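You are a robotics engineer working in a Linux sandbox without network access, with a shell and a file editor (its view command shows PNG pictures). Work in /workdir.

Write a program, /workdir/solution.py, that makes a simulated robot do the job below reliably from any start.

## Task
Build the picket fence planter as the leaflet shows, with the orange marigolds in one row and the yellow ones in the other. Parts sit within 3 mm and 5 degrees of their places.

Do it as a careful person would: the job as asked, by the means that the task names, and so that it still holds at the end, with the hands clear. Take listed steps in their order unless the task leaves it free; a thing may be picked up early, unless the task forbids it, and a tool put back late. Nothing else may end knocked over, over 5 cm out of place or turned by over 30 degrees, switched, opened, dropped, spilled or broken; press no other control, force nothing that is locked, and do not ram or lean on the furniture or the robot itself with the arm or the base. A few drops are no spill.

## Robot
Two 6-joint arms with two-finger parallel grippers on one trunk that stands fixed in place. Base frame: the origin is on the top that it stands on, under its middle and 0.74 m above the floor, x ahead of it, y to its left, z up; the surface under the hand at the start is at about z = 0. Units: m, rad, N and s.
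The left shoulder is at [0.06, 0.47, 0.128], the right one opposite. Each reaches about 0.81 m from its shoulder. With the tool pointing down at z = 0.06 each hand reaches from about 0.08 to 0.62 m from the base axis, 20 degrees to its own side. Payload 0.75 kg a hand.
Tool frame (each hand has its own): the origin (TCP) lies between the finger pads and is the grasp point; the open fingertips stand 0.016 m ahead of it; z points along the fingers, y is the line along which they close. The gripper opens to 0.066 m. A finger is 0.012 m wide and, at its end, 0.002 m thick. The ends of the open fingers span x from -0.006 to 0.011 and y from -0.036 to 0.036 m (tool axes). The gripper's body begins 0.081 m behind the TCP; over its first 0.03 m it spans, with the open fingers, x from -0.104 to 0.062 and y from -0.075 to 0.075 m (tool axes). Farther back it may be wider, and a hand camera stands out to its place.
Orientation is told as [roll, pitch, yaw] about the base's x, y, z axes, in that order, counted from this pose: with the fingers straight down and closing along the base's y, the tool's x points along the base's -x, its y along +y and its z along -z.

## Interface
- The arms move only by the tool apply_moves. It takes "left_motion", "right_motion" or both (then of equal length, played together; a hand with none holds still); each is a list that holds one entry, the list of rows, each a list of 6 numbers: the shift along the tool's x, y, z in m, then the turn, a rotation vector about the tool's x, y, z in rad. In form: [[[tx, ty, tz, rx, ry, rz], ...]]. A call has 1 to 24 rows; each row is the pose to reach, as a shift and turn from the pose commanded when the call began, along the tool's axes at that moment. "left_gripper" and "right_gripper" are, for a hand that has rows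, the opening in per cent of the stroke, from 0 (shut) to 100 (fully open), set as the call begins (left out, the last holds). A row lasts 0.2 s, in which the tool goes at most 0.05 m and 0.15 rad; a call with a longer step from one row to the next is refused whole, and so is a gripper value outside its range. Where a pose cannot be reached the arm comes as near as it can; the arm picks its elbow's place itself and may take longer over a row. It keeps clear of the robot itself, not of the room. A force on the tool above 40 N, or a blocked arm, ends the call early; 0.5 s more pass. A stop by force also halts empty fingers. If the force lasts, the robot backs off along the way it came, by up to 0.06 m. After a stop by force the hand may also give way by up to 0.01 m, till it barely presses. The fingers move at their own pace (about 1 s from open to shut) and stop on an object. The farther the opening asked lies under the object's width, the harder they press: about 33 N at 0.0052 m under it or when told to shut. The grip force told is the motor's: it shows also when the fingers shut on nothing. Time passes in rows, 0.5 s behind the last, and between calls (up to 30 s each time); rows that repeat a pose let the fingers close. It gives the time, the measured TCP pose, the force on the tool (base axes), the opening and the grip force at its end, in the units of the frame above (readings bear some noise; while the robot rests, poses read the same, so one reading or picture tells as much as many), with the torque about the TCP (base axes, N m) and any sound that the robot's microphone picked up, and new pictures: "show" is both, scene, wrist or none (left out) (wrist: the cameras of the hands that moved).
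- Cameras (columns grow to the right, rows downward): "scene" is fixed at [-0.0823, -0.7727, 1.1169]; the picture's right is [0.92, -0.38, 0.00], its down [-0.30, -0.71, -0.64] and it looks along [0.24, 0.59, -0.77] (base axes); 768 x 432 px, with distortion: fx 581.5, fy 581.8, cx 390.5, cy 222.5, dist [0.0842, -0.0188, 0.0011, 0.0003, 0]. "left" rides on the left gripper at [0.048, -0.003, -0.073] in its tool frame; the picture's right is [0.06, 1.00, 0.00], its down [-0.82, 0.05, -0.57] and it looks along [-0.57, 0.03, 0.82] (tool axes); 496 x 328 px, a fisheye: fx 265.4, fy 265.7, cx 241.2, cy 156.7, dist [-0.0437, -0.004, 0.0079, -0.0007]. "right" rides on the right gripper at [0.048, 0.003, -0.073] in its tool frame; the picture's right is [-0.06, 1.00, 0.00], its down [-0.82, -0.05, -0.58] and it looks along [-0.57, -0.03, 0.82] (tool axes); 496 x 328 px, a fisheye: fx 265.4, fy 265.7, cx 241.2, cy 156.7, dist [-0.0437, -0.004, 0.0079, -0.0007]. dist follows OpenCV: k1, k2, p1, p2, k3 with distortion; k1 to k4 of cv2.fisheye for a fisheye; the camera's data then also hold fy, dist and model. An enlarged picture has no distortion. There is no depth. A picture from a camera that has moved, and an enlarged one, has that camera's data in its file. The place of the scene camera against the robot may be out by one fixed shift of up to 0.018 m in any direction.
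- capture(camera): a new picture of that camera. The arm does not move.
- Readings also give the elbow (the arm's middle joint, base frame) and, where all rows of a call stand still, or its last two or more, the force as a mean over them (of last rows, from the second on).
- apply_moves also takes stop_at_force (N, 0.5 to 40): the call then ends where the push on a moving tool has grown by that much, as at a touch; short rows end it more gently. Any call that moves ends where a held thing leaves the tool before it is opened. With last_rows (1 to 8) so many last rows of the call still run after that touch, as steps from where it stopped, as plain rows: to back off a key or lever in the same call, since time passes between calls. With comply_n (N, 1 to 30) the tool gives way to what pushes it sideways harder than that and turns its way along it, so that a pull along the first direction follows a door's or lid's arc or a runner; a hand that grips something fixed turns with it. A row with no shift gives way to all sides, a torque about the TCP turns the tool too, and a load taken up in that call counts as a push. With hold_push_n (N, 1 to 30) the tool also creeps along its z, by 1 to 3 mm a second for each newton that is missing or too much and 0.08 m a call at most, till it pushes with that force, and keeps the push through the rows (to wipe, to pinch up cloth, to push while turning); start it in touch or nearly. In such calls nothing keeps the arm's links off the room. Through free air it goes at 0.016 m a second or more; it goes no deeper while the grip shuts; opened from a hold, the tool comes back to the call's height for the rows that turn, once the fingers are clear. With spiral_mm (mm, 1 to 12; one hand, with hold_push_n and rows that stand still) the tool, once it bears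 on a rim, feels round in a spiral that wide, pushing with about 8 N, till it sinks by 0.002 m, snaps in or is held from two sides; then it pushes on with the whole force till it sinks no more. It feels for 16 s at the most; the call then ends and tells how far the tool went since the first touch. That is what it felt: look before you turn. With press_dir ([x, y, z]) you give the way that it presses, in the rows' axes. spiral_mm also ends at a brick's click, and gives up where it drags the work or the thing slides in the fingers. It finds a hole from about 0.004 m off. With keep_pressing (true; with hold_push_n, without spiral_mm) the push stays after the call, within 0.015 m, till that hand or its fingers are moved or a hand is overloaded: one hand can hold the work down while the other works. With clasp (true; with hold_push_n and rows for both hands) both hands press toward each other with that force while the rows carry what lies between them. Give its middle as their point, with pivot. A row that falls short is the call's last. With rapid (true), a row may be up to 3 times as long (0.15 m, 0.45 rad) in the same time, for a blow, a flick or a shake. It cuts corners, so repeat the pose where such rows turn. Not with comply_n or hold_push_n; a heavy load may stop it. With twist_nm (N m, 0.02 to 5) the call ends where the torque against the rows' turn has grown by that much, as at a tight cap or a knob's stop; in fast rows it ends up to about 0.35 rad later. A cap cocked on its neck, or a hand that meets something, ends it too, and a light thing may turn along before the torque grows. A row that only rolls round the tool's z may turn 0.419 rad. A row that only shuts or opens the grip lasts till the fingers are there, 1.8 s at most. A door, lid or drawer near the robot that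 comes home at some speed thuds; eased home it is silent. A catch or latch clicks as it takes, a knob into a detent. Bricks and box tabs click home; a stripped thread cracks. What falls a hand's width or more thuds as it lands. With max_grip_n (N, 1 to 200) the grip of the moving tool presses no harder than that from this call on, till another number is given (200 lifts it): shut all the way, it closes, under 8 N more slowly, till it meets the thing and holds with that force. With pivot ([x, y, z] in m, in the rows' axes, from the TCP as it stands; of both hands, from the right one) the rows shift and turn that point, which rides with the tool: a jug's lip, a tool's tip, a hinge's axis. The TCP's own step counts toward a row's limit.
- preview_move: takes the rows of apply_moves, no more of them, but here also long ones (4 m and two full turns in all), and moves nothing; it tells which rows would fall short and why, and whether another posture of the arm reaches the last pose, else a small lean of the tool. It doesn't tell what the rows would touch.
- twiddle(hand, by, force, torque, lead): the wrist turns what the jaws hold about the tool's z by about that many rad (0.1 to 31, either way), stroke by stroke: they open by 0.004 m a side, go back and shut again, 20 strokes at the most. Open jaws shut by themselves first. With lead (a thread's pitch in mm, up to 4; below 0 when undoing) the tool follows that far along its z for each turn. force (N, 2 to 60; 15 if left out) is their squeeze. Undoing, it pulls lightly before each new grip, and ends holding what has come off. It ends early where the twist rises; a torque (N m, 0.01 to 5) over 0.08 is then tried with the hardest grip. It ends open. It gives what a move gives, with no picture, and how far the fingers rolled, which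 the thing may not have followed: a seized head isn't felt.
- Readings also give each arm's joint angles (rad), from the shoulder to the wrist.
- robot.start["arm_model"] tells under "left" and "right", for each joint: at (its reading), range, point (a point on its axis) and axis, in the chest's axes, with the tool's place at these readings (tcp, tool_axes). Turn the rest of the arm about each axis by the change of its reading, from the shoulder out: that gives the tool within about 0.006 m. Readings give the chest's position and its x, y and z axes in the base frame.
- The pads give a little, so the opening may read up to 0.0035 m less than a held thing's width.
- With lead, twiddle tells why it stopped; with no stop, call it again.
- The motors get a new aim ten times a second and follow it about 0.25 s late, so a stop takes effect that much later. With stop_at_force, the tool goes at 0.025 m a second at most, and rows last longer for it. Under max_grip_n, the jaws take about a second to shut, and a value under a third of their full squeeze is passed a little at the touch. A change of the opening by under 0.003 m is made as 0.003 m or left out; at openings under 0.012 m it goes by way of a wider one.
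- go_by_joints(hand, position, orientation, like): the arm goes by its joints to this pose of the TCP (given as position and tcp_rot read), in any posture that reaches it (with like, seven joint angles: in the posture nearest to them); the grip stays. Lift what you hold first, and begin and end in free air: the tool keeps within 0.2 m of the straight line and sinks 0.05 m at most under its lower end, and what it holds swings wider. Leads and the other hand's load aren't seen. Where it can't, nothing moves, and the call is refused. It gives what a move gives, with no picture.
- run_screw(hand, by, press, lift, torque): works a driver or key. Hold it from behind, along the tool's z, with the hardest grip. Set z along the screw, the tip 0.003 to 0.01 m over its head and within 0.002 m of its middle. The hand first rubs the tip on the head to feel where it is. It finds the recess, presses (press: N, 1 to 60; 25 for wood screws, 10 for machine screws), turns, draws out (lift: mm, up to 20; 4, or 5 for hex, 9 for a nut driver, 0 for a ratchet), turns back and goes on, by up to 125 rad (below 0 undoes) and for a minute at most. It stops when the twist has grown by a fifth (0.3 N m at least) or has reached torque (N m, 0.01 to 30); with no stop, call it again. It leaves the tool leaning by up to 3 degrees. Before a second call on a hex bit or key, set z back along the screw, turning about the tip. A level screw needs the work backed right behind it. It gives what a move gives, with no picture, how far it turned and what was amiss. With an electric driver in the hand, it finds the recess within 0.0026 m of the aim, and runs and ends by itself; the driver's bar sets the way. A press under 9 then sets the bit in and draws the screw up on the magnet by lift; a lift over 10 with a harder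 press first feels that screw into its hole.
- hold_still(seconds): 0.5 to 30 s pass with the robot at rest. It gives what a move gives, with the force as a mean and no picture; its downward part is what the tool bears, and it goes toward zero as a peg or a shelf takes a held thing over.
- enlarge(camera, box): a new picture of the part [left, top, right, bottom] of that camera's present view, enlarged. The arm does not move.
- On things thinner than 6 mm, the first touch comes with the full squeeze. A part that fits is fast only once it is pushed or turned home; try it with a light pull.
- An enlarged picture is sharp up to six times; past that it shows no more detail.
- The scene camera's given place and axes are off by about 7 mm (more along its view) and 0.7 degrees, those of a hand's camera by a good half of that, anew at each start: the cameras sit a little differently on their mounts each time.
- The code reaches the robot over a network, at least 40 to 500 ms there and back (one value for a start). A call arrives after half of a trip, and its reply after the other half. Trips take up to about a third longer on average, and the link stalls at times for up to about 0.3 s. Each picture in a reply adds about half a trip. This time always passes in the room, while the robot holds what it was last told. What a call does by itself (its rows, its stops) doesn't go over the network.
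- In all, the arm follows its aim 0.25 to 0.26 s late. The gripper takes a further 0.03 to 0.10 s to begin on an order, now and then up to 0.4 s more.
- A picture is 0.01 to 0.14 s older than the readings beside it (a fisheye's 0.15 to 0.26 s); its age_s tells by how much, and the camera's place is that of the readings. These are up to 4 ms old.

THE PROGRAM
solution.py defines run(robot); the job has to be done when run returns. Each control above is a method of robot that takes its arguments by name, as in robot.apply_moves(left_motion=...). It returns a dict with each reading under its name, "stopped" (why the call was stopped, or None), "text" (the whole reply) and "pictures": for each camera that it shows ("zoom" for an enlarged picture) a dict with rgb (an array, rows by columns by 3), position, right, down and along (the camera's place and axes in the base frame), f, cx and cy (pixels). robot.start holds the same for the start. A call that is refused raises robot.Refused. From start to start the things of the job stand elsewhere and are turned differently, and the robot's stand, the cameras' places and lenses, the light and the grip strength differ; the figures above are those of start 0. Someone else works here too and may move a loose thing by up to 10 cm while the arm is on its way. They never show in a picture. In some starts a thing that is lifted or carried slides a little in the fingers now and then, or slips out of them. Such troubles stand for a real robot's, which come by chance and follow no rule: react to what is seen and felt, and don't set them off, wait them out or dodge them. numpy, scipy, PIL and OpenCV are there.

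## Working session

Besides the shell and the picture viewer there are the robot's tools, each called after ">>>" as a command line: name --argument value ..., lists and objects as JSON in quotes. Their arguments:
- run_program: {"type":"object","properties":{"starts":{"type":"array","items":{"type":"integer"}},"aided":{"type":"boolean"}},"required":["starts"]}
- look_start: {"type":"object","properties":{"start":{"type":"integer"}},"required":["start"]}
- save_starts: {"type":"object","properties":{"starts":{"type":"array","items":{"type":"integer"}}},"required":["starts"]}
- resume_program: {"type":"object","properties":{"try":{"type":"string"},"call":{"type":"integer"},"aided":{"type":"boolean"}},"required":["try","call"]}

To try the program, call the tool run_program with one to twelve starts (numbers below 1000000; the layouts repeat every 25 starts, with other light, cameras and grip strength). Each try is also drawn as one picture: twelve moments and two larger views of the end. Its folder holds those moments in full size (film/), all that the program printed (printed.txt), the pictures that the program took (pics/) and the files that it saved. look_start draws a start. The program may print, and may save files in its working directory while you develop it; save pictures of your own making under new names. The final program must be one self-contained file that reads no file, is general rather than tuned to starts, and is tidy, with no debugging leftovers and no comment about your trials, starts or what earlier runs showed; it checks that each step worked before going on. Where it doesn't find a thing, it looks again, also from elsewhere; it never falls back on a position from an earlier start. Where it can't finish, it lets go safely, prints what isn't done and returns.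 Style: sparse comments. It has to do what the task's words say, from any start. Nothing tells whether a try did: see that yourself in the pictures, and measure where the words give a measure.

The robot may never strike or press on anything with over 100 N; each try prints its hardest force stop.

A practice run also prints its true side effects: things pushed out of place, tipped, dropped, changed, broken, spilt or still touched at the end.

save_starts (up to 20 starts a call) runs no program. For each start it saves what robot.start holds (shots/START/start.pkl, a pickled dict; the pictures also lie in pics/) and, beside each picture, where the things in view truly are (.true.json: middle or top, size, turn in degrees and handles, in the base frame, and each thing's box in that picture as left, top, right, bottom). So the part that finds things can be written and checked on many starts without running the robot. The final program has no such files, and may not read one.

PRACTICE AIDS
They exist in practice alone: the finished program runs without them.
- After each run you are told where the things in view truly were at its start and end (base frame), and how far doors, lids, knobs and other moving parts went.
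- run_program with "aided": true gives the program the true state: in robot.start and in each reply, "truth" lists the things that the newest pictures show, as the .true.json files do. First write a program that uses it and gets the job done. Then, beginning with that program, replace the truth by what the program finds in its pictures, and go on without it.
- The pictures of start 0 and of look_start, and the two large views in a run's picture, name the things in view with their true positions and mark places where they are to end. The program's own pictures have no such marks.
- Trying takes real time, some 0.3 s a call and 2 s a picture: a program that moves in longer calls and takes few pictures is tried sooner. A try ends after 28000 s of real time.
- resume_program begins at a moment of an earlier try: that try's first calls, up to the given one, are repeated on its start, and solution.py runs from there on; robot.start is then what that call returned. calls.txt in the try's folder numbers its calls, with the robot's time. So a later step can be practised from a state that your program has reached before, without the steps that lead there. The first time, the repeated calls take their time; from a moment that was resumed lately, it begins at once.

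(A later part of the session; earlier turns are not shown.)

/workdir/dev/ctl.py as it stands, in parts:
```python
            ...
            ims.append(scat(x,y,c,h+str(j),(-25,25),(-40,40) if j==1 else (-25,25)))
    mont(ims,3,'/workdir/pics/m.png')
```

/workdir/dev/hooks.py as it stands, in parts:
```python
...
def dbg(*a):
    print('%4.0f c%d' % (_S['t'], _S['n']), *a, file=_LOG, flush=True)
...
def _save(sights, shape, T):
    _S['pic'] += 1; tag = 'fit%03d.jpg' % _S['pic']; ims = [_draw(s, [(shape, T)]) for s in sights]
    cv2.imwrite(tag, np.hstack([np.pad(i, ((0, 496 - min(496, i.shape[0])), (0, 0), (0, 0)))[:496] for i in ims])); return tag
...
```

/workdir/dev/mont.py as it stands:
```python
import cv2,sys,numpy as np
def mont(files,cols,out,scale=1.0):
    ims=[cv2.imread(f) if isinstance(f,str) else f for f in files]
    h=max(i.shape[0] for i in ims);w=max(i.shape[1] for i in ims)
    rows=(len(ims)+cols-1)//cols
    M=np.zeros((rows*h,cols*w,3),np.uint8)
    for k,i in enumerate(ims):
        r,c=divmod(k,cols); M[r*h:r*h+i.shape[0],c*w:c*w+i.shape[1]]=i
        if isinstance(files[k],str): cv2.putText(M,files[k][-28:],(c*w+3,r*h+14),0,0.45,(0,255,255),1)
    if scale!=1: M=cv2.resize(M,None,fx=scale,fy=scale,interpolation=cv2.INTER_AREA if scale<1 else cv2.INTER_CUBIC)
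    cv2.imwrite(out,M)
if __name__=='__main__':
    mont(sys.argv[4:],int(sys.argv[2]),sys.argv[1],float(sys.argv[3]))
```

>>> run_program --starts '[2,0,4,5]'

```text
start 2: the program ran to its end; ended at 1508 s after 859 calls; force stops 0; side effects: none; picture: runs/015_start2/film.png
truly, at the start (base frame, m): planter base middle [0.398, -0.065, 0.035], turned 131.0 degrees; stem block middle [0.09, -0.106, 0.018], turned -166.0 degrees; long fence panel middle [0.322, 0.26, 0.043], turned -90.0 degrees; long fence panel middle [0.378, 0.26, 0.043], turned -90.0 degrees; short fence panel middle [0.34, -0.324, 0.043], turned -89.0 degrees; short fence panel middle [0.396, -0.323, 0.043], turned -89.0 degrees; plastic marigold middle [0.145, 0.214, 0.011], turned -11.0 degrees; plastic marigold middle [0.191, 0.013, 0.01], turned -22.0 degrees; plastic marigold middle [0.478, 0.218, 0.011], turned -71.0 degrees; plastic marigold middle [0.274, -0.145, 0.01], turned 154.0 degrees; plastic marigold middle [0.471, -0.433, 0.011], turned -78.0 degrees; plastic marigold middle [0.527, -0.133, 0.01], turned 152.0 degrees; flower stand middle [0.295, 0.115, 0.02], turned 0.0 degrees; flower stand middle [0.295, -0.215, 0.02], turned 0.0 degrees; long panel holder middle [0.35, 0.26, 0.01], turned -90.0 degrees; short panel holder middle [0.368, -0.324, 0.01], turned -89.0 degrees
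truly, at the end (base frame, m): planter base middle [0.401, -0.065, 0.035], turned 131.0 degrees; stem block middle [0.402, -0.066, 0.03], turned 132.0 degrees; long fence panel middle [0.369, -0.092, 0.047], turned -49.0 degrees; long fence panel middle [0.432, -0.037, 0.047], turned -48.0 degrees; short fence panel middle [0.344, 0.0, 0.047], turned -139.0 degrees; short fence panel middle [0.458, -0.13, 0.047], turned -139.0 degrees; plastic marigold middle [0.381, -0.07, 0.067], turned 81.0 degrees; plastic marigold middle [0.394, -0.026, 0.082], turned -49.0 degrees; plastic marigold middle [0.414, -0.107, 0.067], turned 83.0 degrees; plastic marigold middle [0.426, -0.064, 0.082], turned -163.0 degrees; plastic marigold middle [0.471, -0.433, 0.011], turned -78.0 degrees; plastic marigold middle [0.46, -0.101, 0.082], turned -67.0 degrees; long panel holder middle [0.353, 0.26, 0.01], turned -90.0 degrees; flower stand middle [0.295, 0.115, 0.02], turned 0.0 degrees
Trying again: the yellow marigold is not seen in the hand
Trying again: the yellow marigold is not seen in the hand
Trying again: the yellow marigold is not seen in the hand
Trying again: the yellow marigold does not sit in its place
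Trying again: the yellow marigold is not where it was
Trying again: the yellow marigold is not where it was
Trying again: the right arm finds no place to look from
Trying again: the right arm finds no place to look from
Trying again: the right arm finds no place to look from
Not done: too many setbacks
Not done: the right arm finds no way

start 0: the program ran to its end; ended at 1416 s after 860 calls; force stops 0; side effects: none; picture: runs/015_start0/film.png
truly, at the start (base frame, m): planter base middle [0.284, -0.042, 0.035], turned -86.0 degrees; stem block middle [0.423, -0.112, 0.018], turned -125.0 degrees; long fence panel middle [0.17, 0.284, 0.043], turned -78.0 degrees; long fence panel middle [0.225, 0.295, 0.043], turned -78.0 degrees; short fence panel middle [0.302, -0.362, 0.043], turned -99.0 degrees; short fence panel middle [0.357, -0.371, 0.043], turned -99.0 degrees; plastic marigold middle [0.435, 0.203, 0.012], turned -24.0 degrees; plastic marigold middle [0.333, 0.332, 0.01], turned 48.0 degrees; plastic marigold middle [0.425, -0.004, 0.011], turned 156.0 degrees; plastic marigold middle [0.157, -0.287, 0.011], turned -119.0 degrees; plastic marigold middle [0.103, -0.039, 0.011], turned -169.0 degrees; plastic marigold middle [0.402, -0.249, 0.01], turned 142.0 degrees; flower stand middle [0.245, 0.115, 0.02], turned 0.0 degrees; flower stand middle [0.245, -0.215, 0.02], turned 0.0 degrees; long panel holder middle [0.197, 0.29, 0.01], turned -78.0 degrees; leaflet middle [0.605, -0.053, 0.133], turned -90.0 degrees
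truly, at the end (base frame, m): planter base middle [0.285, -0.042, 0.035], turned -87.0 degrees; stem block middle [0.285, -0.043, 0.03], turned 93.0 degrees; long fence panel middle [0.328, -0.041, 0.047], turned -87.0 degrees; long fence panel middle [0.243, -0.045, 0.047], turned -87.0 degrees; short fence panel middle [0.29, -0.129, 0.047], turned -177.0 degrees; short fence panel middle [0.28, 0.045, 0.047], turned -177.0 degrees; plastic marigold middle [0.266, 0.016, 0.067], turned -8.0 degrees; plastic marigold middle [0.298, -0.008, 0.082], turned -30.0 degrees; plastic marigold middle [0.424, -0.005, 0.011], turned 158.0 degrees; plastic marigold middle [0.303, -0.102, 0.082], turned 105.0 degrees; plastic marigold middle [0.268, -0.03, 0.067], turned 143.0 degrees; plastic marigold middle [0.3, -0.058, 0.082], turned 93.0 degrees; short panel holder middle [0.333, -0.367, 0.01], turned -100.0 degrees; long panel holder middle [0.197, 0.29, 0.01], turned -78.0 degrees; flower stand middle [0.245, -0.215, 0.02], turned 0.0 degrees; stock carton middle [0.62, -0.57, 0.055], turned -93.0 degrees
Trying again: the right arm finds no way
Trying again: the fingers missed the yellow marigold
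Trying again: the fingers missed the yellow marigold
Trying again: the fingers missed the yellow marigold
Trying again: the fingers missed the yellow marigold
Trying again: the fingers missed the yellow marigold
Trying again: the fingers missed the yellow marigold
Trying again: the fingers missed the yellow marigold
Trying again: the fingers missed the yellow marigold
Not done: too many setbacks

start 4: the program ran to its end; ended at 1103 s after 709 calls; force stops 1, the hardest at 47 N; side effects: none; picture: runs/015_start4/film.png
truly, at the start (base frame, m): planter base middle [0.389, -0.158, 0.035], turned -86.0 degrees; stem block middle [0.239, -0.129, 0.018], turned -107.0 degrees; long fence panel middle [0.336, 0.177, 0.043], turned -126.0 degrees; long fence panel middle [0.381, 0.144, 0.043], turned -126.0 degrees; short fence panel middle [0.457, -0.431, 0.043], turned -79.0 degrees; short fence panel middle [0.511, -0.42, 0.043], turned -79.0 degrees; plastic marigold middle [0.493, 0.048, 0.011], turned 119.0 degrees; plastic marigold middle [0.528, -0.227, 0.011], turned 21.0 degrees; plastic marigold middle [0.548, -0.103, 0.012], turned -163.0 degrees; plastic marigold middle [0.093, -0.221, 0.011], turned -12.0 degrees; plastic marigold middle [0.509, -0.325, 0.011], turned -129.0 degrees; plastic marigold middle [0.241, -0.5, 0.01], turned 69.0 degrees; flower stand middle [0.345, 0.015, 0.02], turned 0.0 degrees; long panel holder middle [0.359, 0.161, 0.01], turned -126.0 degrees; flower stand middle [0.345, -0.315, 0.02], turned 0.0 degrees; short panel holder middle [0.484, -0.426, 0.01], turned -79.0 degrees
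truly, at the end (base frame, m): planter base middle [0.389, -0.155, 0.035], turned -86.0 degrees; stem block middle [0.388, -0.155, 0.03], turned 94.0 degrees; long fence panel middle [0.347, -0.158, 0.047], turned -86.0 degrees; long fence panel middle [0.431, -0.152, 0.047], turned -86.0 degrees; short fence panel middle [0.383, -0.068, 0.047], turned 4.0 degrees; short fence panel middle [0.395, -0.242, 0.047], turned 4.0 degrees; plastic marigold middle [0.368, -0.096, 0.067], turned 58.0 degrees; plastic marigold middle [0.409, -0.214, 0.082], turned 66.0 degrees; plastic marigold middle [0.372, -0.146, 0.067], turned 83.0 degrees; plastic marigold middle [0.405, -0.17, 0.082], turned 76.0 degrees; plastic marigold middle [0.372, -0.193, 0.067], turned 111.0 degrees; plastic marigold middle [0.402, -0.119, 0.082], turned 58.0 degrees; flower stand middle [0.345, -0.315, 0.02], turned 0.0 degrees; flower stand middle [0.344, 0.015, 0.02], turned 0.0 degrees; long panel holder middle [0.357, 0.162, 0.01], turned -126.0 degrees; short panel holder middle [0.49, -0.425, 0.01], turned -79.0 degrees
Trying again: the right arm stopped: stopped in row 2 (right hand): the force on the tool passed its limit at 47 N (the readings are from after the stop); the commanded pose is now the measured one
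Trying again: the right arm finds no way
Not done: the right arm finds no way

start 5: the program ran to its end; ended at 1085 s after 694 calls; force stops 0; side effects: none; picture: runs/015_start5/film.png
truly, at the start (base frame, m): planter base middle [0.298, -0.054, 0.035], turned -77.0 degrees; stem block middle [0.141, -0.027, 0.018], turned -71.0 degrees; long fence panel middle [0.272, 0.26, 0.043], turned -90.0 degrees; long fence panel middle [0.328, 0.26, 0.043], turned -90.0 degrees; short fence panel middle [0.268, -0.367, 0.043], turned -88.0 degrees; short fence panel middle [0.324, -0.365, 0.043], turned -88.0 degrees; plastic marigold middle [0.205, 0.188, 0.011], turned 152.0 degrees; plastic marigold middle [0.391, 0.169, 0.011], turned 146.0 degrees; plastic marigold middle [0.126, 0.213, 0.011], turned 105.0 degrees; plastic marigold middle [0.449, -0.122, 0.011], turned 6.0 degrees; plastic marigold middle [0.337, -0.451, 0.011], turned 39.0 degrees; plastic marigold middle [0.062, -0.229, 0.01], turned -12.0 degrees; flower stand middle [0.245, 0.115, 0.02], turned 0.0 degrees; flower stand middle [0.245, -0.215, 0.02], turned 0.0 degrees; long panel holder middle [0.3, 0.26, 0.01], turned -90.0 degrees; leaflet middle [0.594, 0.038, 0.133], turned -90.0 degrees
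truly, at the end (base frame, m): planter base middle [0.299, -0.053, 0.035], turned -78.0 degrees; stem block middle [0.3, -0.053, 0.03], turned 103.0 degrees; long fence panel middle [0.34, -0.043, 0.047], turned -77.0 degrees; long fence panel middle [0.259, -0.062, 0.047], turned 102.0 degrees; short fence panel middle [0.281, 0.032, 0.047], turned 12.0 degrees; short fence panel middle [0.318, -0.139, 0.047], turned 12.0 degrees; plastic marigold middle [0.271, 0.003, 0.067], turned 48.0 degrees; plastic marigold middle [0.305, -0.01, 0.082], turned -26.0 degrees; plastic marigold middle [0.29, -0.095, 0.067], turned 104.0 degrees; plastic marigold middle [0.332, -0.107, 0.082], turned -168.0 degrees; plastic marigold middle [0.337, -0.451, 0.011], turned 39.0 degrees; plastic marigold middle [0.323, -0.063, 0.082], turned 70.0 degrees; flower stand middle [0.245, -0.215, 0.02], turned 0.0 degrees; flower stand middle [0.245, 0.115, 0.02], turned 0.0 degrees; short panel holder middle [0.301, -0.365, 0.01], turned -88.0 degrees; leaflet middle [0.594, 0.038, 0.133], turned -90.0 degrees
Trying again: the orange marigold does not go in
Trying again: the left arm finds no way
Trying again: the left arm finds no way
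Trying again: the left arm finds no way
Trying again: the left arm finds no way
Trying again: the left arm finds no way
Trying again: the left arm finds no way
Trying again: the left arm finds no way
Trying again: the left arm finds no way
Not done: too many setbacks
Not done: the left arm finds no way
```

```bash
cd /workdir && cat > lg.sh <<'E'
#!/bin/sh
# lg.sh run start from to [all]
if [ -n "$5" ]; then P='^$'; else P='steer\|  mark'; fi
awk -v a=$3 -v b=$4 '$1>=a && $1<=b' /workdir/runs/$1_start$2/dbg.txt | grep -v "$P" | sed 's/ marigold//; s/  */ /g; s/\[ /[/g; s/cpu 0\.[0-9]//' | cut -c1-170
E
chmod +x lg.sh; for s in 2 0 4 5; do echo == $s; grep -a "TROUBLE\|hand_over\|set_down" runs/015_start$s/dbg.txt | cut -c1-130 | head -9; done; ./lg.sh 015 2 1100 1600
```

```text
== 2
 255 c123 set_down ->  cpu 0.2
1219 c685 TROUBLE the yellow marigold is not seen in the hand
1242 c697 TROUBLE the yellow marigold is not seen in the hand
1260 c706 TROUBLE the yellow marigold is not seen in the hand
1321 c748 TROUBLE the yellow marigold does not sit in its place
1412 c803 TROUBLE the yellow marigold is not where it was
1507 c859 TROUBLE the yellow marigold is not where it was
1507 c859 TROUBLE the right arm finds no place to look from
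1507 c859 TROUBLE the right arm finds no place to look from
== 0
 199 c103 TROUBLE the right arm finds no way
1159 c695 TROUBLE the fingers missed the yellow marigold
1191 c716 TROUBLE the fingers missed the yellow marigold
1226 c738 TROUBLE the fingers missed the yellow marigold
1269 c765 TROUBLE the fingers missed the yellow marigold
1306 c788 TROUBLE the fingers missed the yellow marigold
1344 c813 TROUBLE the fingers missed the yellow marigold
1380 c838 TROUBLE the fingers missed the yellow marigold
1412 c859 TROUBLE the fingers missed the yellow marigold
== 4
 778 c489 TROUBLE the right arm stopped: stopped in row 2 (right hand): the force on the tool passed its limit at 47 N (the readin
1098 c708 TROUBLE the right arm finds no way
1103 c709 TROUBLE the right arm finds no way
== 5
 853 c531 TROUBLE the orange marigold does not go in
1058 c673 TROUBLE the left arm finds no way
1061 c676 TROUBLE the left arm finds no way
1065 c679 TROUBLE the left arm finds no way
1068 c682 TROUBLE the left arm finds no way
1073 c685 TROUBLE the left arm finds no way
1077 c688 TROUBLE the left arm finds no way
1081 c691 TROUBLE the left arm finds no way
1085 c694 TROUBLE the left arm finds no way
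1101 c612 measure_load yellow OK sh 0.66 n 134 last 0.47/48 tries 2 [1. -0.6 2.4 -9.1 2.6 1.7] fit046.jpg
1108 c618 measure_load yellow OK sh 0.56 n 137 last 0.50/25 tries 8 [0.1 0.1 -0.1 -1.1 -1.3 -7.7] fit047.jpg
1128 c637 jaws -> left gap 12.6 
1151 c648 check yellow OK sh 0.79 n 52 last 0.78/46 tries 2 [-0.3 0.4 -1.1 28.8 44.5 -0.1] fit048.jpg
1151 c648 check -> SEATED yellow cpu 1.0
1151 c648 pick -> left yellow cost 0.60 tip[6. 0. 62.] z[0.94 0. -0.34] x[-0.3 0. -0.9] w5 at [151. 267. 4.] cpu 1.6
1159 c650 jaws -> left gap 65.9 
1169 c654 locate yellow OK sh 0.93 n 224 last 0.95/112 tries 2 [0.6 -2.5 1.1 -3.2 -4. -24.2] fit049.jpg
1169 c654 pick -> left yellow cost 0.60 tip[6. 0. 62.] z[0.94 0. -0.34] x[-0.3 0. -0.9] w5 at [149. 267. 3.] cpu 1.1
1176 c657 locate yellow OK sh 0.90 n 318 last 0.94/94 tries 2 [-0. 0. 0.1 -1.6 -1.3 -61.3] fit050.jpg
1178 c658 jaws -> left gap 17.8 
1188 c666 jaws -> left gap 2.6 
1194 c671 insert left cost 0.20 stop 16 at [-12. -18. 0.]
1213 c680 measure_load yellow OK sh 0.64 n 81 last 0.00/0 tries 14 [6.9 8.8 -11.2 92.9 58.3 -13.5] fit051.jpg
1219 c685 measure_load yellow BAD sh 0.00 n 0 last 0.00/0 tries 8 [0. 0. 0. 0. 0. 0.] fit052.jpg
1219 c685 TROUBLE the yellow is not seen in the hand
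1221 c686 jaws -> left gap 2.6 
1225 c689 insert left cost 0.00 stop 8 at [-12. -18. 0.]
1242 c697 measure_load yellow BAD sh 0.71 n 46 last 0.00/0 tries 2 [8.6 5.7 -0.4 34.5 46.5 22.1] fit053.jpg
1242 c697 TROUBLE the yellow is not seen in the hand
1245 c698 jaws -> left gap 2.6 
1245 c698 insert left cost 0.00 stop 8 at [-12. -18. 0.]
1260 c706 measure_load yellow BAD sh 0.84 n 22 last 0.00/0 tries 4 [-22.9 -1.6 9.8 -73.2 111.6 87.2] fit054.jpg
1260 c706 TROUBLE the yellow is not seen in the hand
1262 c707 jaws -> left gap 2.6 
1262 c707 insert left cost 0.00 stop 8 at [-12. -18. 0.]
1277 c715 measure_load yellow OK sh 0.52 n 101 last 0.61/42 tries 20 [-7.1 -8. 10.7 -130.9 -58.6 71.7] fit055.jpg
1286 c722 measure_load yellow OK sh 0.45 n 208 last 0.54/47 tries 8 [0.5 -0.4 1.9 15.8 -12.1 -11.2] fit056.jpg
1302 c736 jaws -> left gap 12.6 
1318 c746 check yellow BAD sh 0.75 n 36 last 0.59/23 tries 5 [-0. -1.4 -5.8 2.7 19.8 29.4] fit057.jpg
1321 c748 check yellow BAD sh 0.66 n 48 last 0.00/0 tries 8 [-1. -1.6 -11. -14.8 33.5 -53.3] fit058.jpg
1321 c748 TROUBLE the yellow does not sit in its place
1321 c748 search ['yellow']
1332 c756 find_flowers -> [0.] 
1397 c799 find -> leaflet [0.59 0.66] [638. -8.] cpu 2.1
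1397 c799 find -> base [0.57 0.29] [395. -66.] cpu 2.2
1397 c799 find -> long panel holder [0.73 0.82] [345. 260.] 
1397 c799 find -> short panel holder [0.64 0.62] [365. -322.] 
1397 c799 find -> flower stand [0.85 0.77] [288. 114.] 
1397 c799 find -> flower stand [0.85 0.54] [288. -216.] 
1397 c799 find -> carton [0.16 0.29] None 
1397 c799 find_flowers -> [] 
1397 c799 find_flowers -> [0.79 0.3 ] 
1397 c799 pick -> right yellow cost 0.48 tip[6. 0. 62.] z[0.94 0. -0.34] x[-0.3 0. -0.9] w5 at [433. -343. 68.] cpu 1.7
1412 c803 locate yellow BAD sh 0.00 n 0 last 0.00/0 tries 8 [0. 0. 0. 0. 0. 0.] fit059.jpg
1412 c803 TROUBLE the yellow is not where it was
1412 c803 search ['yellow']
1425 c811 find_flowers -> [] 
1490 c854 find -> leaflet [0.19 0.62] [621. -16.] cpu 2.1
1490 c854 find -> base [0.56 0.17] [394. -65.] cpu 2.2
1490 c854 find -> long panel holder [0.59 0.66] [345. 259.] 
1490 c854 find -> short panel holder [0.63 0.66] [365. -324.] 
1490 c854 find -> flower stand [0.84 0.53] [289. -217.] 
1490 c854 find -> flower stand [0.37 0.66] [288. 115.] 
1490 c854 find -> carton [0.23 0.36] None 
1490 c854 find_flowers -> [] 
1490 c854 find_flowers -> [0.38 0.4 ] 
1490 c854 pick -> right yellow cost 0.48 tip[6. 0. 62.] z[0.94 0. -0.34] x[-0.3 0. -0.9] w5 at [448. -359. 58.] cpu 1.6
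1507 c859 locate yellow BAD sh 0.18 n 96 last 0.17/95 tries 8 [-0.3 -7.5 11.6 129.6 -77.9 -73.7] fit060.jpg
1507 c859 TROUBLE the yellow is not where it was
1507 c859 search ['yellow']
1507 c859 TROUBLE the right arm finds no place to look from
1507 c859 search ['yellow']
1507 c859 TROUBLE the right arm finds no place to look from
1507 c859 search ['yellow']
1507 c859 TROUBLE the right arm finds no place to look from
1507 c859 TROUBLE too many setbacks
1507 c859 TROUBLE the right arm finds no way
1507 c859 cpu 162.669198748
```

```bash
cd /workdir && cat > dev/fv.py <<'E'
import sys,cv2,numpy as np,glob,os
# fv.py run start scale ids...  (id: fit number, or pNNN for a picture)
d='/workdir/runs/%s_start%s/'%tuple(sys.argv[1:3]);T=[]
for i in sys.argv[4:]:
    im=cv2.imread(glob.glob(d+'pics/%s_*.png'%i[1:])[0] if i[0]=='p' else d+'fit%03d.jpg'%int(i))
    for k in range(max(1,round(im.shape[1]/496))):
        t=im[:496,k*496:k*496+496];t=np.pad(t,((0,496-t.shape[0]),(0,496-t.shape[1]),(0,0)));cv2.putText(t,i,(4,22),0,.8,(0,255,255),2);T.append(t)
from mont import mont
mont(T,min(len(T),3 if len(T)<7 else 4),'/workdir/pics/m.png',float(sys.argv[3]))
E
python dev/fv.py 015 2 0.65 51 53 54 58 60
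```

```text
(no output)
```

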